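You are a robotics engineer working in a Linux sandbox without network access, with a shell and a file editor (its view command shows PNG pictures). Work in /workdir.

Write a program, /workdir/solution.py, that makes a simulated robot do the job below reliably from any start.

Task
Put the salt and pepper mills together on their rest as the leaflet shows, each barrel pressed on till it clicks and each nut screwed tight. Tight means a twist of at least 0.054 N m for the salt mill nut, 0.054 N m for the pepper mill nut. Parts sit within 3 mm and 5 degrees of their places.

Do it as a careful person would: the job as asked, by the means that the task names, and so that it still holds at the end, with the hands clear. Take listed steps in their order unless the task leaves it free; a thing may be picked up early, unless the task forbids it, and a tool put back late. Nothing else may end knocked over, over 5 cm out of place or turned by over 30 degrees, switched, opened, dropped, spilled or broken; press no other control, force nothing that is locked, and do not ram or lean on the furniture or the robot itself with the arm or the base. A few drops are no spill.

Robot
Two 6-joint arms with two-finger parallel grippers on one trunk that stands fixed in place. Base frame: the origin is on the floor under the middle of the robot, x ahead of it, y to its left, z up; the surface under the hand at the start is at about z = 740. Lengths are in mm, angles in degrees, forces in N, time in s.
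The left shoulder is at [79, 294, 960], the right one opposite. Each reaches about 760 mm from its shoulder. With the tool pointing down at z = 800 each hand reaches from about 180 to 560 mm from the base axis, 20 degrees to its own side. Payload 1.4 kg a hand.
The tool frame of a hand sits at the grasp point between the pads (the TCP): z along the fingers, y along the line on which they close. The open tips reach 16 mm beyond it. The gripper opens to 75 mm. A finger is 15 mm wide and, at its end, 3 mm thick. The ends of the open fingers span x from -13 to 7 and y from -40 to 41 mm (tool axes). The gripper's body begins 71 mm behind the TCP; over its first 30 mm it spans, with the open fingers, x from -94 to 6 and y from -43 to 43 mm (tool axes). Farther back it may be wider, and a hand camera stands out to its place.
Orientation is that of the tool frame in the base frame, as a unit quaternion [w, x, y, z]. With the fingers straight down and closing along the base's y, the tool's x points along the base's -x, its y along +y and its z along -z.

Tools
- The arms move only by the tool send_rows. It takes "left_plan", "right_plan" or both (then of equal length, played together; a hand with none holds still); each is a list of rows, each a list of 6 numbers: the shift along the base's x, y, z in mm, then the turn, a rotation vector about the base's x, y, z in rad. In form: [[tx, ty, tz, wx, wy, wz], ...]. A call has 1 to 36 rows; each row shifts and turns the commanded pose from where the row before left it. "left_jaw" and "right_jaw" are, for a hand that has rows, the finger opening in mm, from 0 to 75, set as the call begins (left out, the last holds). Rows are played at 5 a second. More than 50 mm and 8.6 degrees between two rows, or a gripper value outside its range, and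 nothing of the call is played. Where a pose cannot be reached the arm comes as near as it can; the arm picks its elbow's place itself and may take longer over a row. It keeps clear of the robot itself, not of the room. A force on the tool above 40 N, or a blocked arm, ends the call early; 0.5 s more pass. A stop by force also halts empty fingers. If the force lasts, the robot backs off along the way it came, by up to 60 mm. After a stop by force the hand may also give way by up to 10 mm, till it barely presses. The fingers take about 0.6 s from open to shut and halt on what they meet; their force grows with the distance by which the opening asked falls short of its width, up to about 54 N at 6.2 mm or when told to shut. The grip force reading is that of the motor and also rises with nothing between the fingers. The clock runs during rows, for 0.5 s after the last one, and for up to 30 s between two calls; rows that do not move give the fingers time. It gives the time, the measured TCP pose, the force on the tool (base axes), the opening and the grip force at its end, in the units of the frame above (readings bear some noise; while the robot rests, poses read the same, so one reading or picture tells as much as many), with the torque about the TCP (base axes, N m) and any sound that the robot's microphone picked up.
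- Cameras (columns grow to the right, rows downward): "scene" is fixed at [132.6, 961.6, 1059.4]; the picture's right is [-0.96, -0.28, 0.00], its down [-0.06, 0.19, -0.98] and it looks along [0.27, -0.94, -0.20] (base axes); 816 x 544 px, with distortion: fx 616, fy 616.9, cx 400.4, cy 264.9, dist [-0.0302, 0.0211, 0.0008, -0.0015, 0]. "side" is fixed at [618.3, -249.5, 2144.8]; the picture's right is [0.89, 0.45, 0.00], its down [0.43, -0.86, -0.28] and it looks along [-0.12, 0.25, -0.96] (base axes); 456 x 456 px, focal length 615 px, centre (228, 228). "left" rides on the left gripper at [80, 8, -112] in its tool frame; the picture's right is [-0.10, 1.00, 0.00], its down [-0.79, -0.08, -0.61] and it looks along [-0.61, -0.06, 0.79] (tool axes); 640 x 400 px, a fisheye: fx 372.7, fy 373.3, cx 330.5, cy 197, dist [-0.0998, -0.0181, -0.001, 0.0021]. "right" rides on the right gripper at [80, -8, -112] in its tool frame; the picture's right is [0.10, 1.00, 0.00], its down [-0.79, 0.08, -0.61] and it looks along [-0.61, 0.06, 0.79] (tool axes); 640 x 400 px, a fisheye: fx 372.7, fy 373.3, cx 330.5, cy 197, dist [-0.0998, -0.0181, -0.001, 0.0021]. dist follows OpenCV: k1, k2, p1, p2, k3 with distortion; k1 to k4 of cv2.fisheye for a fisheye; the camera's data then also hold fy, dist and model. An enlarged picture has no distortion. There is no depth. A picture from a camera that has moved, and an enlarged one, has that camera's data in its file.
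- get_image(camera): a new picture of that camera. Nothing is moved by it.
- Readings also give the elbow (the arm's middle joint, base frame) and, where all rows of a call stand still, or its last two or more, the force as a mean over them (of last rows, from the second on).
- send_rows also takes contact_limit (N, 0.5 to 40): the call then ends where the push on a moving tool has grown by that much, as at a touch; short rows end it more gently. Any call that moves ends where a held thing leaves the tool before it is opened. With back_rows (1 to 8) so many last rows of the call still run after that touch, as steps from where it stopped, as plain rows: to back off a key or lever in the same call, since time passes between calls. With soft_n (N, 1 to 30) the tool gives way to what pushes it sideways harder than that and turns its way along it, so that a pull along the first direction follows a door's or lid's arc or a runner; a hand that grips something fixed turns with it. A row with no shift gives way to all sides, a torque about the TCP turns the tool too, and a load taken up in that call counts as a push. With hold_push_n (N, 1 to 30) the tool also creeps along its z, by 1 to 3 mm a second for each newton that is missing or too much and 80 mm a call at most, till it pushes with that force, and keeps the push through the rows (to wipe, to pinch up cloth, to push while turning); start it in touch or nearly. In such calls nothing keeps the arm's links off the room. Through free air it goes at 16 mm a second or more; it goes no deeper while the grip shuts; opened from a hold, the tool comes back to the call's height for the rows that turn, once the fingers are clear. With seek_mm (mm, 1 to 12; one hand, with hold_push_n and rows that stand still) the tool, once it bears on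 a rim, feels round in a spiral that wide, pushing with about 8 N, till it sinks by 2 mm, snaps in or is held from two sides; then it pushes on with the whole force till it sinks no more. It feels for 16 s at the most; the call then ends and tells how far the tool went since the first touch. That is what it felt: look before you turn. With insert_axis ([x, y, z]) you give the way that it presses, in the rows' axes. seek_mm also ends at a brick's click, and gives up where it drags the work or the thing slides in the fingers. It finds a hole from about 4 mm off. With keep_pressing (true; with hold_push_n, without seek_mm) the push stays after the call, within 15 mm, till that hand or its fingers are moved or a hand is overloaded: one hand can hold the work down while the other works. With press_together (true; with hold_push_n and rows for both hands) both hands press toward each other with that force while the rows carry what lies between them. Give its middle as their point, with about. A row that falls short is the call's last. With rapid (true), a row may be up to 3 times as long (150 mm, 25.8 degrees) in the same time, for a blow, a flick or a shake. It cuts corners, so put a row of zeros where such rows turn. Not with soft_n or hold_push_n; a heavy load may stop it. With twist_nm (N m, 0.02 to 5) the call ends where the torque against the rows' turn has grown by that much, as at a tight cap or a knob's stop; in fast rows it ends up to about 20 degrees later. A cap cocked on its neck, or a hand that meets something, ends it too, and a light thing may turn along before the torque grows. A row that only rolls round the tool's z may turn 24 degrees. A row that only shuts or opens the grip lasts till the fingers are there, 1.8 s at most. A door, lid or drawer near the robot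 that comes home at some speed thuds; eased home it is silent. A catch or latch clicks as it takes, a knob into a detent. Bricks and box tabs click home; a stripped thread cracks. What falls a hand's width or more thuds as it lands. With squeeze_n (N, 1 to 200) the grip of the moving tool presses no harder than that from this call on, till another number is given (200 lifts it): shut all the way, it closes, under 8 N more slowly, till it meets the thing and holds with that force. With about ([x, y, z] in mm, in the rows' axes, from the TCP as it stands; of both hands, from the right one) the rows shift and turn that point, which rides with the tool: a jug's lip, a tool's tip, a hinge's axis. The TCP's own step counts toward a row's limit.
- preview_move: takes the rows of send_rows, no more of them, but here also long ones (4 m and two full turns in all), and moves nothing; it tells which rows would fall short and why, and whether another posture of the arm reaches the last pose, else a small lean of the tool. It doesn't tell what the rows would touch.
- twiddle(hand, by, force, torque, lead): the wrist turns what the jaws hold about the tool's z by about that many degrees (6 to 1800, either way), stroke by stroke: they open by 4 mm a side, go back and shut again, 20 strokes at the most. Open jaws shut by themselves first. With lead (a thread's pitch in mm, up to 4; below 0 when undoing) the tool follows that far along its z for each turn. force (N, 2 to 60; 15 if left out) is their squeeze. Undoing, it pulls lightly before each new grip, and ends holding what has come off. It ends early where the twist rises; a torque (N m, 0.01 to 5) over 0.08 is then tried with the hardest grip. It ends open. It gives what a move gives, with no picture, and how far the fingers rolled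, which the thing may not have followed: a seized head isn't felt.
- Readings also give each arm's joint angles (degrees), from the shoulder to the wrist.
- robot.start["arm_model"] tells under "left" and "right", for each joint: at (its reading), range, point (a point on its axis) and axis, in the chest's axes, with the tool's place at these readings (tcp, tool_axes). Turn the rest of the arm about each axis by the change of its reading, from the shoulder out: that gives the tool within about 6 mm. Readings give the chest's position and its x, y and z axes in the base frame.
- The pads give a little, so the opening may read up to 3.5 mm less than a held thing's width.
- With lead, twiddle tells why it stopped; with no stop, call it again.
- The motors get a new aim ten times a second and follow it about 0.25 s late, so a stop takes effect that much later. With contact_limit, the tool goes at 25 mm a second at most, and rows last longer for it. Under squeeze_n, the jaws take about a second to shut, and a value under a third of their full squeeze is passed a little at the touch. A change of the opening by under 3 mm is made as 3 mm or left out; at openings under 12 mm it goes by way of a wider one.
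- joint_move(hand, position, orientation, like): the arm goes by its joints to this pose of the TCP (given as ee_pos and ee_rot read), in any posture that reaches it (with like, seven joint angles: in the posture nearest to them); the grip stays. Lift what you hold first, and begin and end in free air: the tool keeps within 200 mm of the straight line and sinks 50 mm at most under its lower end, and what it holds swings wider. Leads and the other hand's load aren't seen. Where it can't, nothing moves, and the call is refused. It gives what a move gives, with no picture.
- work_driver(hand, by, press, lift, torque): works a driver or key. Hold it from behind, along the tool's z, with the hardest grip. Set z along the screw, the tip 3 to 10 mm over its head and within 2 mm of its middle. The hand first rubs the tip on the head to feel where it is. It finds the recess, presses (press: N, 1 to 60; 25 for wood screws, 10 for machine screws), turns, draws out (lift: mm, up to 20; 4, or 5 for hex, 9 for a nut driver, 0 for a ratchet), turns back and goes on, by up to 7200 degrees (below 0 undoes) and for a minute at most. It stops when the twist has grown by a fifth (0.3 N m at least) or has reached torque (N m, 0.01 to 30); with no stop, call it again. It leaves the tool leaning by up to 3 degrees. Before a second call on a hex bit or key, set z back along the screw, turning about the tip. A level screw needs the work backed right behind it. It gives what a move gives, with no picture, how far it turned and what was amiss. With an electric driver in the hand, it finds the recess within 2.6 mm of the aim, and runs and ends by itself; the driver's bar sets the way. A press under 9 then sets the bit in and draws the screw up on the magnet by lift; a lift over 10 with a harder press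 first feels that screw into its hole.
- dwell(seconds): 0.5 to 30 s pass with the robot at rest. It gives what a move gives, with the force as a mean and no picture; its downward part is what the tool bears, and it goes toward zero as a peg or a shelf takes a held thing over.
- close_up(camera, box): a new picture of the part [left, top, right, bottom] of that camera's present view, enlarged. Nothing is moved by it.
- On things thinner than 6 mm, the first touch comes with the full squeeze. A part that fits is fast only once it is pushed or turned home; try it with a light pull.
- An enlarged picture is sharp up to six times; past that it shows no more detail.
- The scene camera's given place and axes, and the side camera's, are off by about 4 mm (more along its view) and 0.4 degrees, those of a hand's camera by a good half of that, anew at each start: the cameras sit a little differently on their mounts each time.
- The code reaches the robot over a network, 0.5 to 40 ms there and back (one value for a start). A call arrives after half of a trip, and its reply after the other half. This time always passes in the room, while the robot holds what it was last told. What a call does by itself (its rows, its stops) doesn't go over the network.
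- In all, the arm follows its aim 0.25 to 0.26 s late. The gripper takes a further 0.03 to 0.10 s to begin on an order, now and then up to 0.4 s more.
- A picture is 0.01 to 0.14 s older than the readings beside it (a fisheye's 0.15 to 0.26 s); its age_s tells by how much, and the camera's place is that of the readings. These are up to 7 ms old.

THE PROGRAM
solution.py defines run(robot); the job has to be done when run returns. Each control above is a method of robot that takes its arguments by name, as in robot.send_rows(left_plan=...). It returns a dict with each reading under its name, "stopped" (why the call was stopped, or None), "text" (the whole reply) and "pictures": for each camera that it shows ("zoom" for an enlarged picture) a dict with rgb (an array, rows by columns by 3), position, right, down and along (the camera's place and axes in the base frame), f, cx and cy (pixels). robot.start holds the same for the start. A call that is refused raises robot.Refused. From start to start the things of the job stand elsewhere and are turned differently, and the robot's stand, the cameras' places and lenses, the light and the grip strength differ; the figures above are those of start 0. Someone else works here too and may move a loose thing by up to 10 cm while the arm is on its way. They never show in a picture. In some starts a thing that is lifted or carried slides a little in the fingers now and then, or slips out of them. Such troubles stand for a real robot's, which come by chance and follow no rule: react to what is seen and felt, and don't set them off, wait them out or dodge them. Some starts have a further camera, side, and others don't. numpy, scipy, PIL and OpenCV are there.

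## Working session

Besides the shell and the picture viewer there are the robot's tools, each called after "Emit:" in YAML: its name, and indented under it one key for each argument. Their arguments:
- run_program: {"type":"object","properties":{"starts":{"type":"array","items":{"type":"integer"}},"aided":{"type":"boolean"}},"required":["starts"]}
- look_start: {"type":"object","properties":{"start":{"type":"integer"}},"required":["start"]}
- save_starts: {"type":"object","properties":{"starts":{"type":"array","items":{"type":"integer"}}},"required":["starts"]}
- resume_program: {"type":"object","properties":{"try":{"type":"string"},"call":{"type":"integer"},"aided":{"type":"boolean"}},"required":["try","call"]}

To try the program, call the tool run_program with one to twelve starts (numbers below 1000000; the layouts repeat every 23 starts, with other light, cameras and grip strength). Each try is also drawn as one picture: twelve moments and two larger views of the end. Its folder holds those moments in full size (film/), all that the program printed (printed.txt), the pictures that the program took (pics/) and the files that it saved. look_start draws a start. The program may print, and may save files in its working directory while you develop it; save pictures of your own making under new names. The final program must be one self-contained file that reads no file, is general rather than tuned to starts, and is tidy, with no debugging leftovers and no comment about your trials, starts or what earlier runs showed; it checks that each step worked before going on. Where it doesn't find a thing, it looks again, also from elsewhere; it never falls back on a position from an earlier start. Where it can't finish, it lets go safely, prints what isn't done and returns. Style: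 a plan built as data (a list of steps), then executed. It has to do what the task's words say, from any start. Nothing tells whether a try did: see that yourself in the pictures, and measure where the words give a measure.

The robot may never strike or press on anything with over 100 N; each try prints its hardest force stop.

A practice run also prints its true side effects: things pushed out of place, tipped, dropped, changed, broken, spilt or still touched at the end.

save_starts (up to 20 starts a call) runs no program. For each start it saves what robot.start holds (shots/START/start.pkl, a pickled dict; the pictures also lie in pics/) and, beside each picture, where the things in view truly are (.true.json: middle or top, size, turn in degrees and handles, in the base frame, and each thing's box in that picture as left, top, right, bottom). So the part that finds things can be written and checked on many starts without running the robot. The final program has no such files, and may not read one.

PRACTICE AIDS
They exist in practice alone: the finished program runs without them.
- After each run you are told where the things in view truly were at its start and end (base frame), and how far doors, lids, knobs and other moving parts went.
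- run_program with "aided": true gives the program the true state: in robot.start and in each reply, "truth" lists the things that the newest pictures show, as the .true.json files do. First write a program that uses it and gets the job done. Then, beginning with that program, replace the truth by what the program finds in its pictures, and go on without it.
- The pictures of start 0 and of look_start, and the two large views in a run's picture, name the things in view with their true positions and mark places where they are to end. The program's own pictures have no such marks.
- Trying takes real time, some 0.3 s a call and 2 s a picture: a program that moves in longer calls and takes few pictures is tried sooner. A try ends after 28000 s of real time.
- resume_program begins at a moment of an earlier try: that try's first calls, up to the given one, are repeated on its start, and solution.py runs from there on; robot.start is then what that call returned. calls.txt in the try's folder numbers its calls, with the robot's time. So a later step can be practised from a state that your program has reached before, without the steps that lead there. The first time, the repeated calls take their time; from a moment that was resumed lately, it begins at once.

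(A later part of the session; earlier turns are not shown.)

```bash
cd /workdir && sed -n 1,420p m/h_job.py
```

```text
from g_planner import *


# ---------------------------------------------------------------- the work

SURVEY = [(x, y, pitch) for y, order in ((120, 1), (370, -1))
          for x, pitch in ((280, -10), (390, 2), (470, 15), (500, 28))[::order]]
MIDDLE, LOOK_ABOVE = (450, 0), 22
LAG, TOUCH = 3.5, 3.0
ON_FLATS = 6.6
FIRST_STROKE, NUT_JAW, OVER_NUT = 90 * DEG, 42, 22
TIGHT, SURE_TWIST = 54, 130
ATTEMPTS = 14


def first_stroke(centre):
    """The motions of the hand in the stroke that starts a nut on its thread."""
    return swung(centre, -FIRST_STROKE * np.array([1, 2, 3]) / 3)


class Mill:
    def __init__(self, name, x):
        self.name, self.recess = name, shift(x, 9.5, 13)
        self.parts, self.presses = {}, 0
        self.clicked = self.latched = self.snug = self.tight = False

    def covers(self, part):
        """Whether the part is in this mill, with a later one on over it."""
        return part in list(filter(None, map(self.parts.get, PARTS)))[:-1]


class Job:
    def __init__(self, robot):
        belief, self.troubles = Belief(), (Trouble, robot.Refused, np.linalg.LinAlgError)
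        self.arms = [Arm(robot, belief, side) for side in ('right', 'left')]
        self.arms[0].other, self.arms[1].other = self.arms[::-1]
        self.scene = Scene(belief, self.arms)
        self.planner = Planner(self.scene, self.arms)
        self.mills = {'salt': Mill('salt', -50), 'pepper': Mill('pepper', 50)}
        self.calibrated = self.looked_over = False

    @property
    def rest(self):
        return next(thing for thing in self.scene.things + self.scene.lost if thing.kind == 'rest')

    # -- getting about

    def travel(self, arm, T, jaw=None):
        """Goes to the pose once the other arm is out of the way."""
        if not arm.other.parked and not arm.other.held:
            try:
                self.park(arm.other)
            except NoPath:
                self.park(arm)
                self.park(arm.other)
        self.go(arm, T, jaw)

    def go(self, arm, T, jaw=None):
        """Goes to the pose. The fingers are set as it leaves or, if they have no room there, as it arrives."""
        jaw = None if jaw == arm.jaw else jaw
        late = jaw is not None and min(self.planner.room(arm, arm.hand.pose, opening) for opening in (jaw, arm.opening)) < 10
        corners, paces = self.planner.route(arm, T, arm.opening if late or jaw is None else jaw)
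        arm.drop_trim()
        arm.move(corners, paces, 0 if late else 2, jaw=None if late else jaw)
        if np.linalg.norm(arm.miss(T)) > 25:
            raise Trouble(f'something holds the {arm.side} hand back')
        if late:
            arm.hold(3, jaw=jaw)
        arm.rebase(0.5)

    def park(self, arm):
        self.go(arm, parking(arm.side))
        arm.parked = True

    # -- finding the things

    def sees(self, arm, thing):
        """Looks at a thing, and farther round if it is not just where it is believed to be."""
        if self.scene.look([arm], thing) != [GONE]:
            return True
        around = np.concatenate([thing.corners + 25 * step for step in np.r_[np.eye(3), -np.eye(3)]])
        return self.scene.look([arm], thing, frame=around, doubt=3) == [THERE]

    def see(self, arm, thing):
        """Looks at a thing that has to be there. If it is gone, it or what it stands in is lost; a covered part cannot be gone."""
        if self.sees(arm, thing) or any(mill.covers(thing) for mill in self.mills.values()):
            return
        if thing is not arm.held:
            carried_off = isinstance(thing.parent, Thing) and thing.parent.kind == 'holder' and not self.sees(arm, thing.parent)
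            self.lose(thing.parent if carried_off else thing)
        raise Trouble(f'the {thing.kind} is not where it should be')

    def lose(self, thing):
        self.unseat(thing)
        self.scene.lose(thing)

    def survey(self, order):
        """Takes the hands over the table in this order of their poses, and gives the arm at each."""
        views = []
        for arm, (x, y, pitch) in itertools.product(self.arms, SURVEY):
            back, lean = grid([0, 15, 30], [0, 4, 8, 12]).T
            poses = shift(x - back, -y * SIDES[arm.side], 970) @ tool_turn(0, (pitch + lean) * DEG)
            views.append((arm, poses[arm.reaches(poses).argmax()]))
        for arm, T in sorted(views, key=lambda view: order(*view)):
            self.travel(arm, T)
            yield arm

    def visit(self, point, distance, aside=0.0):
        """Takes the hand that sees the point best to its view, this far aside of straight on, and gives that arm."""
        options = []
        for arm in self.arms:
            bearing = np.arctan2(*(point - shoulder(arm.side))[1::-1])
            cost, T = self.planner.vantage(arm, point, distance, bearing + aside, 15 * DEG)
            options.append((cost + arm.parked, arm, T))
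        cost, arm, T = min(options, key=lambda option: option[0])
        if not np.isfinite(cost):
            raise NoPath('no hand gets a view of the place')
        self.travel(arm, T, 75)
        return arm

    def tour(self, place, *asides):
        """Visits views of the table that begin with the place and then spread from it, once from each side, and gives the arm at each."""
        place = np.r_[place[:2], TABLE]
        spots = sorted(grid([300, 480, 660], np.arange(-440, 441, 220), [TABLE]), key=lambda spot: np.linalg.norm(spot - place))
        for aside, (point, more) in itertools.product(asides, [(place, 0), (place, 50), *((spot, 0) for spot in spots)]):
            with suppress(NoPath):
                yield self.visit(point, 350, (aside + more) * DEG * np.sign(point[1] + 1))

    def is_real(self, thing):
        """Looks from more sides at a thing that few pictures bear out; a print or a chance edge does not pass."""
        for aside in (-40, 40, 0):
            if thing.trust < 0.45 and len(thing.supports) < 4:
                with suppress(NoPath):
                    self.scene.look([self.visit(thing.centre, 280, aside * DEG)], thing, doubt=0)
        return thing.trust > 0.32

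    def sees_in_mill(self, mill, part):
        """Whether a lost part is seen, from any of three sides, to have dropped into its place in the mill."""
        self.scene.add(part.kind, None, part.pose, part.doubt, part.doubt)
        self.seat(mill, part)
        for aside in (0, 40, -40):
            with suppress(NoPath):
                if self.sees(self.visit(part.centre, 200, aside * DEG), part) and max(part.supports, default=0) > 0.5:
                    return True
        self.lose(part)
        return False

    def seek(self, thing):
        """Finds a lost thing again: in the mill over which it was lost, else lying on the table, else leaning on something."""
        last, shape = thing.centre, thing.shape
        for mill in self.mills.values():
            if thing.kind in PARTS and thing.kind not in mill.parts and self.on_mill(mill, last) and self.sees_in_mill(mill, thing):
                return
        for aside, poses, least in ((0, shape.restings, 0.45 if thing.kind == 'nut' else 0.55), (-45, shape.restings + shape.leanings, 0.42)):
            for arm in self.tour(last, aside):
                self.scene.scan(arm, [(thing.kind, T) for T in poses], least)
                if thing in self.scene.things and aside and not self.is_real(thing):
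                    self.lose(thing)
                if thing in self.scene.things:
                    thing.doubt = thing.doubt + shape.round * spread(3, 3, 3, 4, 4, 0)
                    return
        raise Hopeless(f'the {thing.kind} cannot be found again')

    def has_rest(self):
        return bool(self.scene.of_kind('rest'))

    def find_rest(self):
        for arm in self.arms:
            self.go(arm, shift(300, -300 * SIDES[arm.side], 980) @ tool_turn(0, 0), 75)
            self.scene.see_fingers(arm)
        for arm in itertools.chain(self.survey(lambda _, T: (abs(T[1, 3]), abs(T[0, 3] - 380) // 60)), self.tour(MIDDLE, 0, -45)):
            self.scene.scan(arm, [('rest', np.eye(4))], 0.6)
            if self.has_rest():
                return
        raise Hopeless('the rest is not found')

    def calibrate(self):
        """Each hand looks at the rest from three sides, which shows how its arm truly stands."""
        for arm in sorted(self.arms, key=lambda arm: arm.parked):
            bearing = np.arctan2(*(self.rest.centre - shoulder(arm.side))[1::-1])
            for yaw, pitch in ((-35, 20), (0, 0), (35, 20)):
                self.travel(arm, self.planner.vantage(arm, self.rest.centre, 330, bearing + yaw * DEG, pitch * DEG)[1])
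                self.see(arm, self.rest)
            self.scene.see_fingers(arm)
        self.calibrated = True

    def sift(self):
        """Dismisses the finds that are not real, and gives the kinds of which too few are left."""
        for thing in [thing for thing in self.scene.things if thing.kind in COUNTS and thing.parent is None]:
            if not self.is_real(thing):
                self.scene.dismiss(thing)
        return [kind for kind, count in COUNTS.items() if len(self.scene.of_kind(kind)) < count]

    def find_parts(self):
        for arm in self.survey(lambda arm, _: arm.parked):
            self.scene.scan(arm, USUAL_RESTINGS)
        missing = self.sift()
        for aside, restings in ((0, USUAL_RESTINGS), (-45, ALL_RESTINGS)):
            for arm in self.tour(MIDDLE, aside) if missing else []:
                self.scene.scan(arm, [(kind, resting) for kind, resting in restings if kind in missing])
                missing = self.sift()
                if not missing:
                    break
        note('things', self)
        if missing:
            raise Hopeless(f'a {missing[0]} is not found')
        for kind, count in COUNTS.items():
            for thing in sorted(self.scene.of_kind(kind), key=lambda thing: -thing.trust)[count:]:
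                self.scene.dismiss(thing)
        self.planner.take_stock()
        self.scene.sorting = False

    def choose_part(self, mill, kind):
        """The part of this kind that belongs to the mill: the paler one is the salt mill's."""
        pair = sorted(self.scene.of_kind(kind), key=lambda thing: thing.tone)
        free = [thing for thing in pair if all(thing is not other.parts.get(kind) for other in self.mills.values())]
        return mill.parts.get(kind) or free[-1 if mill.name == 'salt' else 0]

    # -- taking and setting down

    def come_down_on(self, arm, part, grasp):
        """Puts the open fingers round the part, and gives the pose that the hand should have there; None if that has to be planned anew."""
        planned = part.keyed_pose @ grasp
        width = max(PARTS[part.kind].width, 52 * (part.kind == 'barrel'))
        self.travel(arm, shift(z=HOVER) @ planned, self.planner.roomiest(arm, planned, width, [part]))
        self.see(arm, part)
        turn = heading(inverse(part.pose) @ planned @ inverse(grasp))
        if part.kind in ('ring', 'shaft'):
            turn += wrap(part.key - turn, part.shape.key_period)
        grasp = spin(2, turn) @ grasp
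        change = step_between(planned, part.pose @ grasp)
        if np.linalg.norm(change[:3]) > 6 or np.linalg.norm(change[3:]) > 10 * DEG:
            return None
        arm.glide(shift(z=14) @ part.pose @ grasp)
        arm.rebase()
        self.see(arm, part)
        arm.glide(shift(z=3) @ part.pose @ grasp, 6)
        arm.rebase()
        arm.play([arm.joints(part.pose @ grasp)])
        arm.settle(part.pose @ grasp)
        return part.pose @ grasp

    def grip(self, arm, part, T):
        """Takes the part with the hand at the pose; False if the fingers have strayed or met a standing shaft's corners, and must come anew."""
        arm.shut(32)
        note('grip', arm, part, arm.miss(T) @ T[:3, :3])
        if np.linalg.norm((arm.miss(T) @ T[:3, :3])[::2]) > 4 + part.misses:
            part.misses += 1
            self.let_go(arm)
            return False
        if not arm.has(part):
            self.lose(part)
            raise Trouble(f'the {part.kind} is not between the fingers')
        if part.kind == 'shaft' and arm.opening < ON_FLATS:
            part.feel_key(arm.hand.pose[:3, 1])
        elif part.kind == 'shaft' and tilt(part.pose) < 25 * DEG and not part.key_felt:
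            part.feel_key((spin(2, np.pi / 4) @ arm.hand.pose)[:3, 1])
            self.let_go(arm)
            return False
        self.unseat(part)
        part.hang_on(arm.hand)
        at_pads = inverse(part.local) @ shift(*GRIP_POINT)
        part.loosen(turned(at_pads, spread(0.5, 3, 0.3, 2, 0.7, 0.7)))
        for along in (-8, 8):
            part.confine(arm.hand, (at_pads[2, 3] + along) * UP, 1, 0, 0.15)
        part.doubt = turned(at_pads, spread(2.5, 0.3, 2.5, 1, 5, 1)) + spread(0, 0, 14 * (part.kind == 'shaft'), 0, 0, 0)
        arm.held = part
        return True

    def lift(self, arm):
        """Raises the held part straight up, till it is clear of what it stood in or on."""
        part = arm.held
        own, others = skins([part]), skins(thing for thing in self.scene.things if thing is not part)
        under = others[cdist(others[:, :2], np.r_[own, [part.centre]][:, :2]).min(1) < 10]
        clear = max(under[:, 2].max(initial=0) + 14, TABLE + 28)
        for _ in range(5):
            rise = clear - skins([part])[:, 2].min()
            if rise < 2:
                return
            T = shift(z=rise + 3) @ arm.hand.pose
            if arm.reaches(T):
                arm.glide(T, 8)
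            else:
                arm.move(self.planner.way_up(arm, arm.hand.pose, T[2, 3], 0), 8)
            arm.rebase()
        raise Trouble(f'the {part.kind} does not come up')

    def let_go(self, arm):
        arm.relax()
        arm.open(self.planner.roomiest(arm, arm.hand.pose, arm.opening))
        arm.held = None

    @staticmethod
    def back_off(arm, height):
        """Raises the open hand by the height, or by as much of it as it reaches."""
        poses = shift(z=height * np.array([1, 0.7, 0.4])) @ arm.hand.pose
        for T in poses[arm.reaches(poses)][:1]:
            arm.glide(T, 10)

    def lower(self, arm, pose_at, entry, bottom):
        """Lowers the held part, steering it until it is at the entry; True if it meets something above the bottom.

        pose_at(height) is the part's way. It is counted in heights above the place where the part belongs.
        Where the part stays behind, the hand pushes rather than asks for more, since a soft arm would stray sideways.
        """
        part, pauses, push = arm.held, 0, 0.0
        height = asked = self.height(part, pose_at)
        while height > bottom:
            off = np.linalg.norm((part.pose[:3, 3] - pose_at(height)[:3, 3])[:2])
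            far = entry - height > 16 and asked - max(bottom, 0) > 20 and not push
            if push:
                asked = height - LAG
            elif height > entry + 0.5 and off > np.interp(height - entry, (4, 10, 12), (1.1, 2.5, 99)) and pauses < 6:
                pauses += 1
            else:
                asked = max(bottom, 0) + 10 if far else min(asked, height + 1) - (2.5 if height < entry + 9 else 5)
            if far:
                arm.glide(pose_at(asked) @ inverse(part.local), contact_limit=9)
            else:
                arm.play([arm.joints(pose_at(asked) @ inverse(part.local), push, part.local[:3, 3])])
            before, height = height, self.height(part, pose_at)
            note('lower', arm, asked, pose_at(asked) @ inverse(part.local), push)
            if push >= TOUCH and before - height < 1:
                return True
            if height - asked > LAG - bool(push) and before - height < 1:
                push += 1
            else:
                if (height > entry + 0.5 or far) and not push:
                    arm.rebase(0.6, arm.joints(pose_at(height) @ inverse(part.local)))
                push = 0.0
        return False

    @staticmethod
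    def height(part, pose_at):
        return part.pose[2, 3] - pose_at(0)[2, 3]

    def wiggle(self, arm, pose_at, twist):
        """Rubs the held part round on what it has met, turning it to and fro; True if it sinks."""
        part = arm.held
        start = self.height(part, pose_at)
        for size in (0.4, 0.7, 1):
            turns = np.linspace(0, 4 * np.pi, 17)[1:]
            path = [shift(*(5.5 * size * np.array([np.cos(a), np.sin(a)]))) @ pose_at(start - 2) @ spin(2, size * twist * np.sin(a / 2))
                    for a in turns]
            arm.play([arm.joints(T @ inverse(part.local), 1.5, part.local[:3, 3]) for T in [*path, pose_at(start - 2)]])
            note('wiggle', arm, start, self.height(part, pose_at))
            if self.height(part, pose_at) < max(start - 2, PARTS[part.kind].slides):
                return True
        return False

    def set_down(self, arm, T):
        part = arm.held
        self.travel(arm, shift(z=HOVER) @ T @ inverse(part.local))
        self.sees(arm, part)
        arm.glide(shift(z=12) @ T @ inverse(part.local))
        arm.rebase()
        self.lower(arm, lambda height: shift(z=height) @ T, 5, -1)
        self.let_go(arm)
        T = self.scene.laid(part.kind, part.pose)
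        part.reset(None, T, lying(part.shape, T, 2, 2))
        part.doubt = lying(part.shape, T, 8, 6)
        if tilt(T) > 0.1:
            part.forget_key()
        self.back_off(arm, HOVER)
        self.see(arm, part)

    def put_aside(self, arm):
        """Sets the held part down at the free place that is easiest to reach; if need be, just as it is held."""
        part = arm.held
        self.lift(arm)
        as_held = shift(*-part.centre[:2], -skins([part])[:, 2].min()) @ part.keyed_pose
        for poses in (None, [as_held]):
            options = [self.planner.best_turn(arm, stop) for stop in self.planner.free_places(part, poses)]
            cost, *choice = min(options, key=lambda option: option[0], default=[np.inf])
            if np.isfinite(cost):
                return self.set_down(arm, choice[1])
        raise Trouble(f'no place is found to set the {part.kind} down')

    def empty_hands(self, but=None):
        for arm in self.arms:
            if arm.held not in (None, but):
                self.put_aside(arm)

    # -- building the mills

    def seat_pose(self, mill, kind):
        """Where the part belongs, turned as its key asks."""
        guide = {'ring': 'foot', 'head': 'shaft'}.get(kind)
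        T = self.rest.pose @ mill.recess @ shift(z=PARTS[kind].seat)
        return shift(*T[:3, 3]) @ spin(2, heading(mill.parts[guide].keyed_pose) if guide else 0.0)

    def on_mill(self, mill, point):
        return np.linalg.norm((point - self.seat_pose(mill, 'foot')[:3, 3])[:2]) < 40

    def standing(self, mill):
        return [self.rest, *mill.parts.values()]

    @staticmethod
    def approach(kind):
        """The height above its seat at which the part is brought over the mill."""
        return LOOK_ABOVE + {'foot': RECESS, 'shaft': SHAPES['foot'].height}.get(kind, SHAFT_TIP) - PARTS[kind].seat

    def goal(self, mill, kind):
        handling, T = PARTS[kind], self.seat_pose(mill, kind)
        onward = np.zeros(len(TURNS))
        motions = shift(z=np.array([0.5, 1]) * (self.approach(kind) + 10 - handling.slides))
        if kind in ('ring', 'head'):
            onward[np.abs(wrap(BEARINGS[0], SHAPES[kind].key_period)) > 0.01] = np.inf
        if kind == 'foot':
            out = min((T[:3, 3] - shoulder(side) for side in SIDES), key=np.linalg.norm)
            onward = (wrap(BEARINGS[0] - np.arctan2(out[1], out[0]), np.pi) / (40 * DEG)) ** 2
        if kind == 'nut':
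            motions = [motions[-1], *first_stroke(T[:3, 3])]
        return Place(shift(z=handling.slides) @ T, motions, self.standing(mill), onward)

    def on_axis(self, mill, part, guide, turn, height):
        """The upright pose of the part at a height above its seat, on the axis of the guide."""
        seat = self.seat_pose(mill, part.kind)
        axis = self.rest.pose @ mill.recess if guide == 'rest' else mill.parts[guide].pose
        place = axis[:3, 3] + axis[:3, 2] * (seat[2, 3] + height - axis[2, 3]) / axis[2, 2]
```

```bash
cd /workdir && sed -n 420,810p m/h_job.py
```

```text
        place = axis[:3, 3] + axis[:3, 2] * (seat[2, 3] + height - axis[2, 3]) / axis[2, 2]
        if part.kind in ('ring', 'head'):
            turn += wrap(heading(seat) - part.key - turn, part.shape.key_period)
        return shift(*place) @ spin(2, turn)

    def watchers(self, arm, drop):
        """Brings the idle hand, if it can, to where it sees the held part from the side and leaves it room to go down and turn."""
        idle, point = arm.other, arm.held.pose[:3, 3] - 10 * UP
        bearing = np.arctan2(*(point - shoulder(idle.side))[1::-1])
        way = shift(z=-drop * np.array([0, 0.5, 1])) @ arm.hand.pose
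        with arm.stationed([*way, *(first_stroke(point) @ way[-1] if arm.held.kind == 'nut' else [])]):
            cost, T = self.planner.vantage(idle, point, 300, bearing, 40 * DEG, across=point - arm.camera.pose[:3, 3])
        note('watch', idle, cost, T, point, arm)
        if cost > 40:
            return []
        try:
            self.go(idle, T, 75)
        except NoPath:
            return []
        idle.hand.drift(1, 8)
        return [idle]

    def line_up(self, arm, watchers, mill, guide, turn, height):
        """Brings the held part over the guide, by pictures that show both."""
        part, below = arm.held, self.rest if guide == 'rest' else mill.parts[guide]
        for _ in range(3):
            around = carry(part.pose, box_corners((-28, -28, -42), (28, 28, min(55, part.shape.height))))
            for thing, seen in zip((part, below), self.scene.look([arm, *watchers], part, below, frame=around)):
                if seen == GONE:
                    self.see(arm, thing)
            T = self.on_axis(mill, part, guide, turn, height) @ inverse(part.local)
            note('line_up', arm, T, part)
            miss = step_between(T @ part.local, part.pose)
            if np.linalg.norm(miss[:2]) < 2.5 and np.linalg.norm(miss[3:]) < 3 * DEG:
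                return
            arm.glide(T, 4)
            arm.rebase(0.6)

    def insert(self, arm, mill, turn):
        part = arm.held
        entries, slides = PARTS[part.kind].entries, PARTS[part.kind].slides
        top = self.approach(part.kind)
        self.travel(arm, self.on_axis(mill, part, entries[0][1], turn, top + 6) @ inverse(part.local))
        if part.kind == 'foot':
            self.see(arm, self.rest)
        if part.kind in ('ring', 'barrel'):
            self.line_up(arm, [], mill, 'shaft', turn, top)
            arm.glide(self.on_axis(mill, part, 'foot', turn, entries[0][0] + 16) @ inverse(part.local), contact_limit=9)
            arm.rebase(0.6)
        watchers = self.watchers(arm, self.above_seat_held(mill, part))
        arm.clicked = False
        for (entry, guide), (next_entry, next_guide) in itertools.pairwise([*entries, (None, None)]):
            height = max(self.above_seat_held(mill, part), entry + 9)
            self.line_up(arm, watchers, mill, guide, turn, min(top, height))

            def pose_at(height):
                return self.on_axis(mill, part, guide, turn, height)

            bottom = next_entry + 11 if next_guide else slides - 2.5 if part.kind == 'sleeve' else -1
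            while self.lower(arm, pose_at, entry, bottom) and self.height(part, pose_at) > slides:
                on_loose_shaft = guide == 'shaft' and 'collar' not in mill.parts and self.height(part, pose_at) > entry - 5
                if on_loose_shaft or not self.wiggle(arm, pose_at, {'ring': 8 * DEG, 'head': 20 * DEG}.get(part.kind, 0)):
                    raise Trouble(f'the {part.kind} is held up {self.height(part, pose_at):.0f} mm above its seat')
        note('met', arm, self.height(part, pose_at))
        self.leave(arm, mill, self.height(part, pose_at))
        if self.scene.look([*watchers, arm], part) != [THERE]:
            self.see(arm, part)
        note('seated', self, mill, part)

    def leave(self, arm, mill, height):
        """Leaves the held part in the mill, where it has come to this height above its seat. A nut is first started on its thread."""
        part, centre = arm.held, arm.held.pose[:3, 3]
        if part.kind == 'nut' and (height < 1.5 or np.hypot(*carry(inverse(mill.parts['head'].pose), centre[None])[0, :2]) > 4):
            raise Trouble('the nut has missed the shaft')
        mill.clicked |= part.kind == 'barrel' and arm.clicked
        self.seat(mill, part, max(height, 0) * (part.kind in ('barrel', 'nut')))
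        arm.held = None
        if part.kind == 'nut':
            with suppress(Trouble):
                self.swing(arm, centre, arm.hand.pose, FIRST_STROKE, 3)
        self.let_go(arm)
        self.back_off(arm, 22)

    def seat(self, mill, part, height=0.0):
        """From now on the part is taken to be in the mill, at this height above its seat."""
        seat = PARTS[part.kind].seat
        base = next((mill.parts[kind] for kind in ('head', 'foot') if kind in mill.parts and PARTS[kind].seat < seat), self.rest)
        local = (mill.recess if base is self.rest else shift(z=-PARTS[base.kind].seat)) @ shift(z=seat + height)
        local = local @ spin(2, heading(inverse(base.pose @ local) @ part.pose))
        play = 0.6 if base is self.rest else 0.3
        lean = 0.7 if part.kind in ('shaft', 'collar', 'head') else 4 if part.kind == 'barrel' and not mill.clicked else 2
        sway = (part.kind in ('collar', 'head')) * turned(inverse(local), spread(0, 0, 0, 0.5, 0.5, 0))
        part.reset(base, local, spread(play, play, 0.5 + bool(height), 0.4, 0.4, 0) + sway)
        part.doubt = spread(play + 0.3, play + 0.3, 2 if part.kind == 'shaft' else 4, lean, lean, 0) + 2 * sway
        mill.parts[part.kind] = part

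    def unseat(self, part):
        for mill in self.mills.values():
            if mill.parts.get(part.kind) is part:
                del mill.parts[part.kind]

    def above_seat_held(self, mill, part):
        return part.pose[2, 3] - self.seat_pose(mill, part.kind)[2, 3]

    def above_seat(self, mill, kind):
        """How far the part was last seen above its seat; infinite if it is not on the mill's axis."""
        if kind not in mill.parts:
            return np.inf
        T = inverse(self.seat_pose(mill, kind)) @ mill.parts[kind].pose
        return T[2, 3] if np.hypot(*T[:2, 3]) < 4.5 and tilt(T) < (12 if kind == 'barrel' else 4.5) * DEG else np.inf

    def is_fitted(self, mill, kind):
        """Whether the part was seen in its place, or the next one has gone on over it."""
        mill = self.mills[mill]
        return mill.covers(mill.parts.get(kind)) or self.above_seat(mill, kind) < PARTS[kind].sits

    def fit_part(self, mill, kind):
        """Does one leg of a part's way: to the mill, or to a stop where it is taken anew."""
        mill = self.mills[mill]
        part, goal = self.choose_part(mill, kind), self.goal(mill, kind)
        self.empty_hands(but=part)
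        arm = next((arm for arm in self.arms if arm.held), None)
        if arm is None:
            origin = goal._replace(pose=part.keyed_pose) if kind in mill.parts else origin_of(part)
            arm, grasp = self.planner.plan(part, origin, goal)
            if arm is None:
                return self.clear_way(part, origin, goal)
            T = self.come_down_on(arm, part, grasp)
            if T is None or self.is_fitted(mill.name, kind) or not self.grip(arm, part, T):
                return
        self.lift(arm)
        place, T = self.planner.choose_place(arm, goal) if self.sees(arm, part) else (None, None)
        if place is goal:
            self.insert(arm, mill, heading(T))
        elif place:
            self.set_down(arm, T)
        else:
            self.put_aside(arm)

    def clear_way(self, part, origin, goal):
        """Puts aside a loose part that keeps the hands from this one."""
        built = [thing for mill in self.mills.values() for thing in mill.parts.values()]
        loose = [thing for thing in self.scene.things if thing.kind in PARTS and thing not in [part, *built]]
        for thing in self.planner.blockers(part, origin, goal, loose):
            arm, grasp = self.planner.plan(thing, origin_of(thing))
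            if arm:
                T = self.come_down_on(arm, thing, grasp)
                if T is not None and self.grip(arm, thing, T):
                    self.put_aside(arm)
                return
        raise Trouble(f'no way is found to bring the {part.kind} to its place')

    def press_barrel(self, mill):
        """Grips the barrel by its top, sets it upright and pushes it down till it clicks.

        One that clicks in askew is pressed once more; one that will not click is set onto its catches anew.
        """
        mill = self.mills[mill]
        barrel, had_clicked = mill.parts['barrel'], mill.clicked
        self.empty_hands()

        def upright():
            height = 9 if mill.presses % 3 == 2 and not had_clicked else self.above_seat(mill, 'barrel')
            return self.on_axis(mill, barrel, 'foot', heading(barrel.pose), height)

        arm, grasp = self.planner.presser(barrel, upright(), self.standing(mill))
        if self.come_down_on(arm, barrel, grasp) is None or not self.is_fitted(mill.name, 'barrel'):
            return
        arm.shut(200)
        if not arm.has(barrel):
            raise Trouble('the top of the barrel is not between the fingers')
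        arm.clicked = False
        try:
            self.press(arm, upright() @ inverse(barrel.pose) @ arm.hand.pose)
        finally:
            mill.presses, mill.clicked, mill.latched = mill.presses + 1, had_clicked or arm.clicked, had_clicked
            self.seat(mill, barrel, 0 if mill.clicked else np.clip(self.above_seat(mill, 'barrel'), 0, 8))
        self.let_go(arm)
        self.back_off(arm, HOVER)
        self.see(arm, barrel)
        mill.clicked = self.above_seat(mill, 'barrel') < (3.5 if mill.clicked else 1.5)
        mill.latched = mill.clicked and (had_clicked or tilt(barrel.pose) < 1.1 * DEG)
        note('seated', self, mill, barrel)

    @staticmethod
    def press(arm, T):
        """Pushes down from the pose, harder and harder till just after a click, and steers against straying sideways."""
        arm.glide(T, 3)
        steer = np.zeros(3)
        for push in range(2, 31, 2):
            clicked = arm.clicked
            arm.play([arm.joints(shift(*steer) @ T, push, np.zeros(3))])
            miss, lag = arm.miss(T), np.linalg.norm((arm.sent - arm.hand.pose)[:3, 3])
            note('press', push, miss, tw(step_between(T, arm.hand.pose))[3:], arm.wrench, 'lag', lag.round(), steer[:2])
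            astray = np.hypot(*miss[:2])
            if clicked or astray > 7.5 or miss[2] < -16 or lag > 112:
                return
            steer[:2] -= unit(miss[:2]) * max(astray - 1.5, 0)

    @staticmethod
    def swing(arm, centre, T, angle, push):
        """Swings the hand from the pose T clockwise round the upright line through the centre, pushing down."""
        with suppress(Slip):
            arm.move([arm.joints(P, push) for P in swung(centre, np.linspace(0, -angle, 16)) @ T], 44, 1)

    def stroke(self, arm, nut, on_nut, angle, squeeze):
        """Comes down on the nut, turns it and goes back to over it; gives the twist at the end of the turn in N mm."""
        centre = nut.pose[:3, 3]
        T = shift(*centre) @ on_nut
        arm.glide(T, 8)
        arm.settle(T)
        arm.shut(squeeze)
        if not arm.has(nut):
            raise Trouble('the nut is not between the fingers')
        self.swing(arm, centre, T, angle, 1.5)
        loaded, done = arm.wrench[5], heading(arm.hand.pose @ inverse(T))
        arm.open(NUT_JAW)
        twist = loaded - max(arm.wrench[5], 0)
        note('turned', f'sq {squeeze} by {-done / DEG:.0f} Mz {loaded:.0f} {arm.wrench[5]:.0f}', arm.miss(swung(centre, done) @ T), truth(centre, 4)[-260:] if STATE.get('truth') else '')
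        arm.move([arm.joints(P) for P in shift(z=OVER_NUT) @ swung(centre, np.linspace(done, 0, 8)) @ T], 44)
        arm.rebase(0.5)
        return twist

    def run_down_nut(self, mill):
        """Screws the nut down onto the head while the other hand watches the gap close."""
        mill = self.mills[mill]
        head, nut = mill.parts['head'], mill.parts['nut']
        self.clear_hands()
        watcher, view, arm, T, angle = self.planner.two_hands(self.planner.side_views, nut, nut, self.standing(mill), 150 * DEG)
        on_nut = shift(*-nut.pose[:3, 3]) @ T
        self.go(watcher, view, 75)
        self.see(watcher, head)
        self.go(arm, shift(z=OVER_NUT) @ T, NUT_JAW)
        self.see(arm, nut)
        least, in_vain = np.inf, 0.0
        while True:
            mill.parts['foot'].loosen(spread(0.4, 0.4, 0, 0, 0, 0))
            nut.loosen(spread(0.1, 0.1, 0.7, 0.1, 0.1, 0))
            if self.scene.look([watcher, arm], head, nut, doubt=0)[1] == GONE:
                self.see(arm, nut)
            gap = (inverse(head.pose) @ nut.pose)[2, 3] - head.shape.height
            note('gap', round(gap, 2))
            if gap < least - 0.3:
                least, in_vain = gap, 0.0
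            if gap < 0.3 or in_vain > 400 * DEG:
                break
            self.stroke(arm, nut, on_nut, angle, 10)
            in_vain += angle
        if gap > 1.5:
            raise Trouble('the nut does not go down')
        mill.snug = True

    def reach_round(self, arm, head, T):
        """Puts the open fingers round the head from the side."""
        on_head = shift(*-head.pose[:3, 3]) @ T
        self.travel(arm, T @ shift(z=-BACK_OFF), 75)
        for back in (22, 0):
            self.see(arm, head)
            T = shift(*head.pose[:3, 3]) @ on_head @ shift(z=-back)
            arm.glide(T, 6)
            arm.rebase()
        arm.settle(T, tolerance=0.8)

    def tighten_nut(self, mill):
        """One hand holds the head. The other turns the nut till it slips in the fingers, twice, at well over the twist asked for."""
        mill = self.mills[mill]
        head, nut = mill.parts['head'], mill.parts['nut']
        self.clear_hands()
        holder, hold, arm, T, angle = self.planner.two_hands(self.planner.side_grips, head, nut, self.standing(mill), 60 * DEG)
        on_nut = shift(*-nut.pose[:3, 3]) @ T
        self.reach_round(holder, head, hold)
        holder.shut(32)
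        if not holder.has(head):
            raise Trouble('the head is not between the fingers')
        mill.parts['foot'].loosen(spread(0.4, 0.4, 0.1, 0.5, 0.5, 0))
        self.go(arm, shift(z=OVER_NUT) @ shift(*nut.pose[:3, 3]) @ on_nut, NUT_JAW)
        self.see(arm, nut)
        squeeze, twists = 24, []
        while not mill.tight and len(twists) < 20:
            twists.append(self.stroke(arm, nut, on_nut, angle, squeeze))
            mill.tight = len(twists) > 1 and min(twists[-2:]) > SURE_TWIST
            if twists[-1] <= SURE_TWIST:
                squeeze = min(squeeze + (9 if twists[-1] > TIGHT else 2), 54)
            self.scene.look([arm], nut, doubt=0)
        self.park(arm)
        holder.open(75)
        holder.glide(holder.hand.pose @ shift(z=-BACK_OFF))
        mill.parts['foot'].loosen(spread(0.4, 0.4, 0.1, 0.5, 0.5, 0))
        self.see(holder, head)
        note('seated', self, mill, nut)

    def look_over(self):
        """A last look, which shows that both mills still stand as they were built."""
        for mill in self.mills.values():
            arm = self.visit(mill.parts['head'].centre, 260)
            for kind in ('head', 'nut'):
                self.see(arm, mill.parts[kind])
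        self.looked_over = True

    # -- troubles

    def unload(self):
        """Takes the push off the hands and sees what they still hold. A loose part is lifted clear, anything else is let go."""
        for arm in self.arms:
            if not arm.parked:
                arm.relax(2)
                if arm.held and not arm.has(arm.held):
                    self.lose(arm.held)
                    arm.held = None
                if arm.held:
                    self.lift(arm)
                elif not arm.jaw:
                    self.let_go(arm)

    def recover(self, afresh):
        """Unloads the hands and finds again what was lost. afresh asks that what is held be put aside, so that it is taken anew."""
        self.unload()
        if afresh or self.scene.lost:
            self.empty_hands()
        while self.scene.lost:
            self.seek(self.scene.lost[0])

    def clear_hands(self):
        self.empty_hands()
        lower = min(self.arms, key=lambda arm: arm.hand.pose[2, 3] + 1000 * arm.parked)
        if not lower.parked:
            self.travel(lower, parking(lower.side))
            lower.parked = True

    def withdraw(self):
        self.unload()
        self.clear_hands()

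    def undone(self, plan):
        return [step for step in plan if not step.check(self, *step.arguments)]

    def work(self, plan):
        """Works at the first step that is not done, till all are; if one cannot be done, gives the reason."""
        tries, troubles, troubled, reason = Counter(), Counter(), False, None
        while self.undone(plan):
            step = self.undone(plan)[0]
            note('step', self, step, tries[step])
            if not tries[step]:
                reason, self.planner.shunned = 'it did not come out right', []
            tries[step] += 1
            if tries[step] > ATTEMPTS:
                return reason
            try:
                if troubled:
                    self.recover(afresh=troubles[step] % 3 == 2 and 'shaft' not in step.arguments)
                    troubled = False
                    step = self.undone(plan)[0]
                step.action(self, *step.arguments)
            except Hopeless as end:
                return str(end)
            except self.troubles as trouble:
                note('TROUBLE', trouble)
                self.planner.shun_latest()
                reason, troubled = str(trouble), True
                troubles[step] += 1


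Step = namedtuple('Step', 'words action check arguments')
FINISHES = {'barrel': [('press home', Job.press_barrel, lambda job, mill: job.mills[mill].latched)],
            'nut': [('screw down', Job.run_down_nut, lambda job, mill: job.mills[mill].snug),
                    ('tighten', Job.tighten_nut, lambda job, mill: job.mills[mill].tight)]}
PLAN = [Step('find the rest', Job.find_rest, Job.has_rest, ()),
        Step('calibrate the arms', Job.calibrate, lambda job: job.calibrated, ()),
        Step('find the parts', Job.find_parts, lambda job: not job.scene.sorting, ())]
for kind, mill in itertools.product(PARTS, ('salt', 'pepper')):
    PLAN.append(Step(f"fit the {mill} mill's {kind}", Job.fit_part, Job.is_fitted, (mill, kind)))
    for verb, action, check in FINISHES.get(kind, []):
        PLAN.append(Step(f"{verb} the {mill} mill's {kind}", action, check, (mill,)))
PLAN.append(Step('look the mills over', Job.look_over, lambda job: job.looked_over, ()))
PLAN.append(Step('take the hands away', Job.withdraw, lambda job: all(arm.parked and not arm.held for arm in job.arms), ()))


def run(robot):
    job = Job(robot)
    reason = job.work(PLAN)
    if not reason:
        print('Both mills are put together.')
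        return
    undone = job.undone(PLAN[:-1])
    job.scene.lost.clear()
    job.work(PLAN[-1:])
    print(f'Stopped because {reason}. Not done:', '; '.join(step.words for step in undone + job.undone(PLAN[-1:])))
```

```bash
cd /workdir && cat m/f_scene.py
```

```text
from e_arm import *


# ---------------------------------------------------------------- the things on the table

TEMPLATES = {kind: Template(shape) for kind, shape in SHAPES.items() if kind != 'fingers'}
TABLE_CELLS = grid(np.arange(180, 840, 10.0), np.arange(-640, 641, 10.0), [TABLE])
KEY_STEP = 0.5 * DEG
BARE, FARTHEST = 0.035, 725
HIDDEN, GONE, THERE, MOVED = range(4)
COUNTS = {'holder': 1, **{kind: 2 for kind in PARTS}}
USUAL_RESTINGS = [(kind, SHAPES[kind].restings[kind == 'barrel']) for kind in COUNTS if kind != 'shaft']
ALL_RESTINGS = [(kind, resting) for kind in COUNTS for resting in SHAPES[kind].restings]
LIKELY = {'rest': 0.6, 'holder': 0.62, 'barrel': 0.5}
WARMTH = {'shaft': 3, 'ring': 4}
Sighting = namedtuple('Sighting', 'kind pose centre support evidence')


def lying(shape, T, shift_mm, turn_deg):
    """The covariance, in its own axes, of a thing that lies or leans in about this pose. A short one may rock on its side."""
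    level = inverse(T) @ shift(*T[:3, 3])
    turn_deg *= 1 if tilt(T) > 0.1 else 0.5
    rocks = abs(T[2, 2]) < 0.9 and shape.height < 40
    loose = spread(2, 2, 2, 6, 6, 0) if shape.leans(T) else rocks * spread(0.7, 0.7, 0, 5, 5, 0)
    return turned(level, spread(shift_mm, shift_mm, 0.2, 0.15, 0.15, turn_deg)) + turned(shift(*shape.centre), loose)


def within_reach(point):
    return any(np.linalg.norm((point - shoulder(side))[:2]) < FARTHEST for side in SIDES)


def shows_burr(found):
    """Whether the fit of a shaft is borne out at its burr; any straight edge bears out its bar."""
    burr = found.backing[found.points[:, 2] < BAR_BOTTOM]
    return burr.sum() > 0.25 * max(len(burr), 40)


class Thing(Frame):
    """A thing with its pose. Its doubt is how it may have been displaced since it was last seen."""

    def __init__(self, belief):
        super().__init__(belief, None, np.eye(4), np.zeros((6, 6)))
        self.tones = []

    def become(self, kind, parent, local, covariance, doubt):
        self.kind, self.shape, self.doubt = kind, SHAPES[kind], doubt
        self.reset(parent, local, covariance)
        self.supports, self.misses = [], 0
        self.forget_key()

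    def forget_key(self):
        self.votes, self.key_felt = np.zeros(round((self.shape.key_period or KEY_STEP) / KEY_STEP)), False

    @property
    def key(self):
        """The angle of its slots, lugs or square in its own axes."""
        return self.votes.argmax() * KEY_STEP

    def feel_key(self, direction):
        """Takes in that a flat of the thing faces in this direction."""
        x, y, _ = direction @ self.pose[:3, :3]
        self.votes = 1.0 * (np.arange(len(self.votes)) == round(np.arctan2(y, x) / KEY_STEP) % len(self.votes))
        self.key_felt = True

    @property
    def tone(self):
        tones, weights = np.transpose([(0, 1e-6), *self.tones])
        return np.average(tones, weights=weights)

    @property
    def trust(self):
        """How well most pictures bear the thing out; a single one counts for less."""
        return np.median([*self.supports, 0.2])

    @property
    def keyed_pose(self):
        return self.pose @ spin(2, self.key)

    @property
    def centre(self):
        return carry(self.pose, self.shape.centre[None])[0]

    @property
    def corners(self):
        return carry(self.pose, self.shape.corners)

    def edges(self, T):
        return self.shape.edges(inverse(T)[:3, 3], self.key if self.votes.any() else None)


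class Scene:
    """All things found so far, and the looking that finds and follows them."""

    def __init__(self, belief, arms):
        self.belief, self.arms = belief, arms
        self.things, self.lost, self.decoys, self.spare = [], [], [], Thing(self.belief)
        self.busy, self.sorting = np.full(len(TABLE_CELLS), np.inf), True

    def of_kind(self, kind):
        return [thing for thing in self.things if thing.kind == kind]

    def add(self, kind, parent, local, covariance, doubt):
        """A thing of this kind has been found: one that was lost, or else a new one."""
        thing = next((thing for thing in self.lost if thing.kind == kind), None) or Thing(self.belief)
        if thing in self.lost:
            self.lost.remove(thing)
        thing.become(kind, parent, local, covariance, doubt)
        self.things.append(thing)
        return thing

    def lose(self, thing):
        """The thing is no longer where it was last seen."""
        thing.hang_on(None)
        self.things.remove(thing)
        self.lost.append(thing)

    def dismiss(self, thing):
        """What was taken for a thing is something else."""
        self.things.remove(thing)
        self.decoys.append(thing)

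    def unhidden(self, arm, view, thing):
        """A function that keeps those of a thing's edges that neither a hand nor another thing hides."""
        to_camera = inverse(arm.camera.pose)
        hands = [(other, inverse(to_camera @ other.hand.pose)) for other in self.arms if thing.kind != 'fingers'
                 and (other is arm or np.linalg.norm(other.hand.pose[:3, 3] - thing.centre) < 200)]
        sight = unit(thing.centre - arm.camera.pose[:3, 3])
        others = [(other.shape, inverse(to_camera @ other.pose)) for other in self.things if other is not thing
                  and np.linalg.norm(np.cross(other.centre - thing.centre, sight))
                  < np.linalg.norm(other.shape.corners[-1] - other.shape.centre) + np.linalg.norm(thing.shape.corners[-1] - thing.shape.centre)]

        def keep(T, edges):
            seen = carry(T, edges.points)
            shown = view.holds(view.project(seen))
            for other, back in hands:
                shown &= ~hand_hides(back[:3, 3], carry(back, seen), other.opening, 0.7 if other is arm else 1.2)
            for shape, back in others:
                if shown.any():
                    shown[shown] = ~shape.hides(back[:3, 3], carry(back, seen[shown]))
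            return pick_edges(edges, shown)

        return keep

    def measure(self, arm, view, thing, doubt=0.0, least_shown=0.0):
        """The fit of a thing in the view, or None if too little of it shows."""
        T, H = thing.seen_from(arm.camera)
        if not view.holds(view.project(carry(T, thing.shape.skin))).any():
            return None
        keep, whole = self.unhidden(arm, view, thing), thing.edges(T)
        points = keep(T, whole).points
        if len(points) < max(25, least_shown * len(whole.points)):
            return None
        covariance = H @ self.belief.covariance @ H.T + model_error(T, points) + doubt
        return fit(view, T, covariance, lambda T: keep(T, thing.edges(T)))

    def observe(self, arm, view, thing, least_shown=0.15, doubt=1):
        """Takes in what the view shows of a thing, and tells whether it is HIDDEN, GONE, THERE or MOVED a little.

        doubt scales how far from its believed pose the thing is also looked for.
        """
        found = self.measure(arm, view, thing, 0.0, least_shown)
        if found is None:
            return HIDDEN
        displaced = self.measure(arm, view, thing, doubt ** 2 * thing.doubt) if doubt else None
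        moved = displaced is not None and displaced.support > found.support + (0.07 if found.surprise < 20 else -0.03)
        found = displaced if moved else found
        thing.supports.append(found.support)
        note('observe', arm, view, thing, found, moved)
        if found.support < (0.33 + 0.05 * doubt if moved else 0.28):
            return GONE
        if moved:
            thing.loosen(doubt ** 2 * thing.doubt)
        softened = np.linalg.inv(np.eye(6) + found.information @ model_error(found.pose, found.points))
        self.belief.update(thing.seen_from(arm.camera)[1], softened @ found.information, softened @ found.pull)
        if thing.shape.round and self.sorting and found.support > 0.4:
            self.read_tone(arm, view, thing)
        if thing.shape.key_period and not thing.key_felt:
            self.read_key(arm, view, thing, found.pose)
        return MOVED if moved else THERE

    def read_key(self, arm, view, thing, T):
        """Votes on the angle of a thing's key.

        An edge counts as much as a turn would move it across itself, and a view as much as it has one clear answer.
        """
        keep, eye, votes = self.unhidden(arm, view, thing), inverse(T)[:3, 3], np.zeros(len(thing.votes))
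        near, pixels_a_mm = T @ spin(2, np.arange(-6, 6) * KEY_STEP), view.f / T[2, 3]
        for k in range(6, len(votes), 12):
            edges = keep(T, thing.shape.key_edges(eye, k * KEY_STEP))
            if len(edges.points):
                relief, stroke = view.relief(moved_edges(near, edges))
                way = unit(view.project(carry(near @ spin(2, 0.01), edges.points)) - view.project(carry(near, edges.points)))
                weight = np.linalg.norm(stroke, axis=-1) / pixels_a_mm * (1 - (way * unit(stroke)).sum(-1) ** 2)
                votes[k - 6:k + 6] = (relief * weight).sum(1) / (weight.sum(1) + 10)
        votes = gaussian_filter1d(votes, 1.2, mode='wrap') - gaussian_filter1d(votes, 16, mode='wrap')
        rival = np.roll(votes, -votes.argmax())[16:-16].max() / max(votes.max(), 1e-6)
        clear = np.clip(2 * (1 - rival), 0.1, 1)
        thing.votes = (1 - 0.3 * clear) * thing.votes + clear * np.maximum(votes, 0) * min(1, pixels_a_mm / 6) ** 2
        note('key', view, thing, T, 100 * votes)

    def read_tone(self, arm, view, thing):
        """Notes how pale the thing's wall is beside what it stands on, which is high for the salt mill's parts.

        Its ceramic burrs are warmer in hue than the steel ones, its other parts cooler than wood and brass.
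        """
        T = inverse(arm.camera.pose) @ thing.pose
        wall, facing = thing.shape.wall(inverse(T)[:3, 3])
        shown = self.unhidden(arm, view, thing)(T, wall).points
        floor = carry(thing.parent.pose, thing.parent.shape.corners)[:, 2].max() if thing.parent else TABLE
        radius = np.linalg.norm((carry(thing.pose, thing.shape.skin) - thing.centre)[:, :2], axis=1).max()
        around = carry(inverse(arm.camera.pose), arc((*thing.centre[:2], floor), radius + 11, 2.0).points)
        around = around[view.holds(view.project(around))]
        if len(shown) > 20 and len(around) > 20:
            red, green, blue = np.transpose([np.median(sample(view.image, view.project(X)), axis=0) for X in (carry(T, shown), around)])
            own, beside = np.log(green) + WARMTH.get(thing.kind, -6) * (red - blue) / (red + blue)
            thing.tones.append((own - beside, facing ** 2 * len(shown) / len(wall.points) * min(view.f / T[2, 3], 4)))

    def look(self, arms, *things, frame=None, doubt=1):
        """Takes a close picture of the things with each arm, and tells for each thing whether it is HIDDEN, GONE or THERE.

        Where one picture moves a thing, the pictures before it are taken in once more.
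        """
        frame = np.concatenate([thing.corners for thing in things]) if frame is None else frame
        views, answers = [(arm, arm.picture(frame)) for arm in arms], []
        for (arm, view), rest in itertools.product(views, set(self.of_kind('rest')) - set(things)):
            self.observe(arm, view, rest, doubt=min(doubt, 1))
        for thing in things:
            seen = []
            for k, (arm, view) in enumerate(views):
                seen.append(self.observe(arm, view, thing, doubt=doubt))
                for earlier in views[:k] if seen[-1] == MOVED else []:
                    self.observe(*earlier, thing, doubt=0)
            answers.append(min(max(seen), THERE))
        return answers

    def see_fingers(self, arm):
        """Places the camera on its hand by where it sees the open fingers."""
        self.spare.become('fingers', arm.hand, np.eye(4), spread(0.1, 0.1, 0.1, 0.05, 0.05, 0.05), 0.0)
        self.observe(arm, arm.picture(self.spare.corners), self.spare)

    def sightings(self, arm, view, restings, hint=None):
        """What the view seems to show besides the known things, best first; with a hint, only what is near it."""
        camera, mount, found = arm.camera.pose, arm.camera.local, []
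        cells = grid(*(np.arange(4.0, size, 8) for size in view.size[::-1]))[:, ::-1]
        open_view = ~hand_hides(mount[:3, 3], carry(mount, 300 * view.rays(cells)), arm.opening, 3).reshape(view.size[1] // 8, -1)
        low, high = (hint.centre - 30, hint.centre + 30) if hint else (TABLE_CELLS[0], TABLE_CELLS[-1])

        def spots(step):
            places = grid(np.arange(low[0], high[0], step), np.arange(low[1], high[1], step), [TABLE + 10])
            seen = carry(inverse(camera), places)
            pixels = view.project(seen)
            shown = view.holds(pixels, 10) & (seen[:, 2] < 600)
            columns, rows = (pixels[shown] // 8).astype(int).T
            return places[shown][open_view[rows, columns], :2]

        def guesses(kind, resting):
            """A nut on its side mirrors the table and shows little outline, so each spot of its size is tried at all bearings."""
            if kind == 'nut' and abs(resting[2, 2]) < 0.5:
                return [(kind, T @ turn @ resting) for _, T in guesses(kind, np.eye(4)) for turn in spin(2, np.arange(0, 360, 20) * DEG)]
            best = detect(view, camera, open_view, TEMPLATES[kind], resting, spots, self.floor, 2 if hint else 5)
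            return [(kind, T) for score, T in best if score > 0.33]

        hinted = [(hint.kind, hint.pose)] if hint else []
        for kind, T in itertools.chain(hinted, *(guesses(*way) for way in restings)):
            shape = SHAPES[kind]
            self.spare.become(kind, None, T, lying(shape, T, 1.5, 2), 0.0)
            if shape.round and not within_reach(self.spare.centre) or self.explained(self.spare.centre, camera[:3, 3]) \
                    or shape.leans(T) and self.nearest(carry(T, shape.skin)) > 10:
                continue
            good = self.measure(arm, view, self.spare, 0.0, 0.65)
            if good and good.support > 0.36 and (kind != 'shaft' or shows_burr(good)):
                T, length = camera @ good.pose, np.sqrt(len(good.points) * getattr(shape, 'step', 2.0))
                T, support = (T, good.support - 0.1) if shape.leans(T) else (self.laid(kind, T), good.support)
                found.append(Sighting(kind, T, carry(T, shape.centre[None])[0], support, (support - 0.25) * length))
        return sorted(found, key=lambda sighting: -sighting.evidence)

    def explained(self, point, eye):
        """Whether a known thing is at the point or in front of it."""
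        return self.nearest(point + unit(eye - point) * np.arange(0, 200, 4.0)[:, None]) < 2

    def nearest(self, points):
        """The least distance from the points to a known thing."""
        return min((thing.shape.distance(carry(inverse(thing.pose), points)).min() for thing in self.things + self.decoys), default=np.inf)

    def scan(self, arm, restings, least=0.0):
        """Looks from where the arm is for things that lie in one of these ways, and adds those that fit at least so well."""
        view, kinds = arm.picture(), {kind for kind, _ in restings}
        others = set(COUNTS if self.sorting else PARTS) - kinds if 'rest' not in kinds else []
        rivals = restings + [usual for usual in USUAL_RESTINGS if usual[0] in others]
        for thing in sorted(self.things, key=lambda thing: -len(thing.shape.skin)):
            self.observe(arm, view, thing, 0.6, doubt=int(not thing.shape.round))
        self.map_table(arm, view)
        tried = []
        for hint in self.sightings(arm, view, restings):
            shape, centre = SHAPES[hint.kind], hint.centre
            if hint.support < LIKELY.get(hint.kind, 0.42) or self.explained(centre, arm.camera.pose[:3, 3]) \
                    or any(np.linalg.norm(centre - other) < 15 for other in tried):
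                continue
            tried.append(centre)
            close = arm.picture(carry(hint.pose, shape.corners))
            best = self.sightings(arm, close, rivals, hint)
            note('inspect', hint, best, close)
            on_print = not self.sorting and self.busy[cdist(TABLE_CELLS, [centre]).argmin()] > BARE
            if best and best[0].kind in kinds and best[0].support > max(least, 0.65 * on_print, LIKELY.get(best[0].kind, 0.42)):
                shape, T = SHAPES[best[0].kind], best[0].pose
                thing = self.add(best[0].kind, None, T, lying(shape, T, 6, 3), lying(shape, T, 8, 6))
                self.observe(arm, close, thing)
                if thing.kind == 'holder':
                    self.find_shafts(arm, thing)
                if least:
                    return

    def floor(self, places):
        """The height of what a thing at each place would lie on: the table or, if it has fallen there, the rest or the holder."""
        heights = np.full(len(places), TABLE)
        for block in [] if self.sorting else self.of_kind('rest') + self.of_kind('holder'):
            inside = block.shape.distance(carry(inverse(block.pose), np.c_[places[:, :2], np.full(len(places), TABLE + 5)])) < 0
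            heights[inside] = TABLE + block.shape.corners[-1, 2]
        return heights

    def laid(self, kind, T):
        """The pose nearest to T in which a thing of this kind lies at rest."""
        shape = SHAPES[kind]
        resting = min(shape.restings, key=lambda R: abs(tilt(R) - tilt(T)))
        centre = carry(T, shape.centre[None])[0]
        bearing = np.arctan2(T[1, 2], T[0, 2]) if abs(resting[2, 2]) < 0.999 else heading(T @ inverse(resting))
        level = shift(*centre[:2], self.floor(centre[None])[0]) @ spin(2, bearing) @ resting
        return level @ spin(2, heading(inverse(level) @ T))

    def find_shafts(self, arm, holder):
        """Looks into both sockets of the holder."""
        self.things = [thing for thing in self.things if thing.parent is not holder]
        for x in (-32, 32):
            shaft = self.add('shaft', holder, shift(x, 0, 13), spread(0.5, 0.5, 0.3, 1, 1, 0), spread(1, 1, 1, 2, 2, 0))
            self.observe(arm, arm.picture(shaft.corners), shaft)
        for shaft in sorted(self.of_kind('shaft'), key=lambda shaft: np.inf if shaft.parent is not holder else sum(shaft.supports))[:-2]:
            self.things.remove(shaft)

    def map_table(self, arm, view):
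        """Keeps, for each cell of the table, the least contrast that any view showed round it."""
        seen, mount = carry(inverse(arm.camera.pose), TABLE_CELLS), arm.camera.local
        pixels = view.project(seen)
        shown = view.holds(pixels, 12) & (seen[:, 2] < 600) & ~hand_hides(mount[:3, 3], carry(mount, seen), arm.opening, 6)
        contrast = cv2.dilate(cv2.blur(view.contrast, (3, 3)), np.ones((21, 21), np.uint8))
        columns, rows = pixels[shown].astype(int).T
        self.busy[shown] = np.minimum(self.busy[shown], contrast[rows, columns])
```

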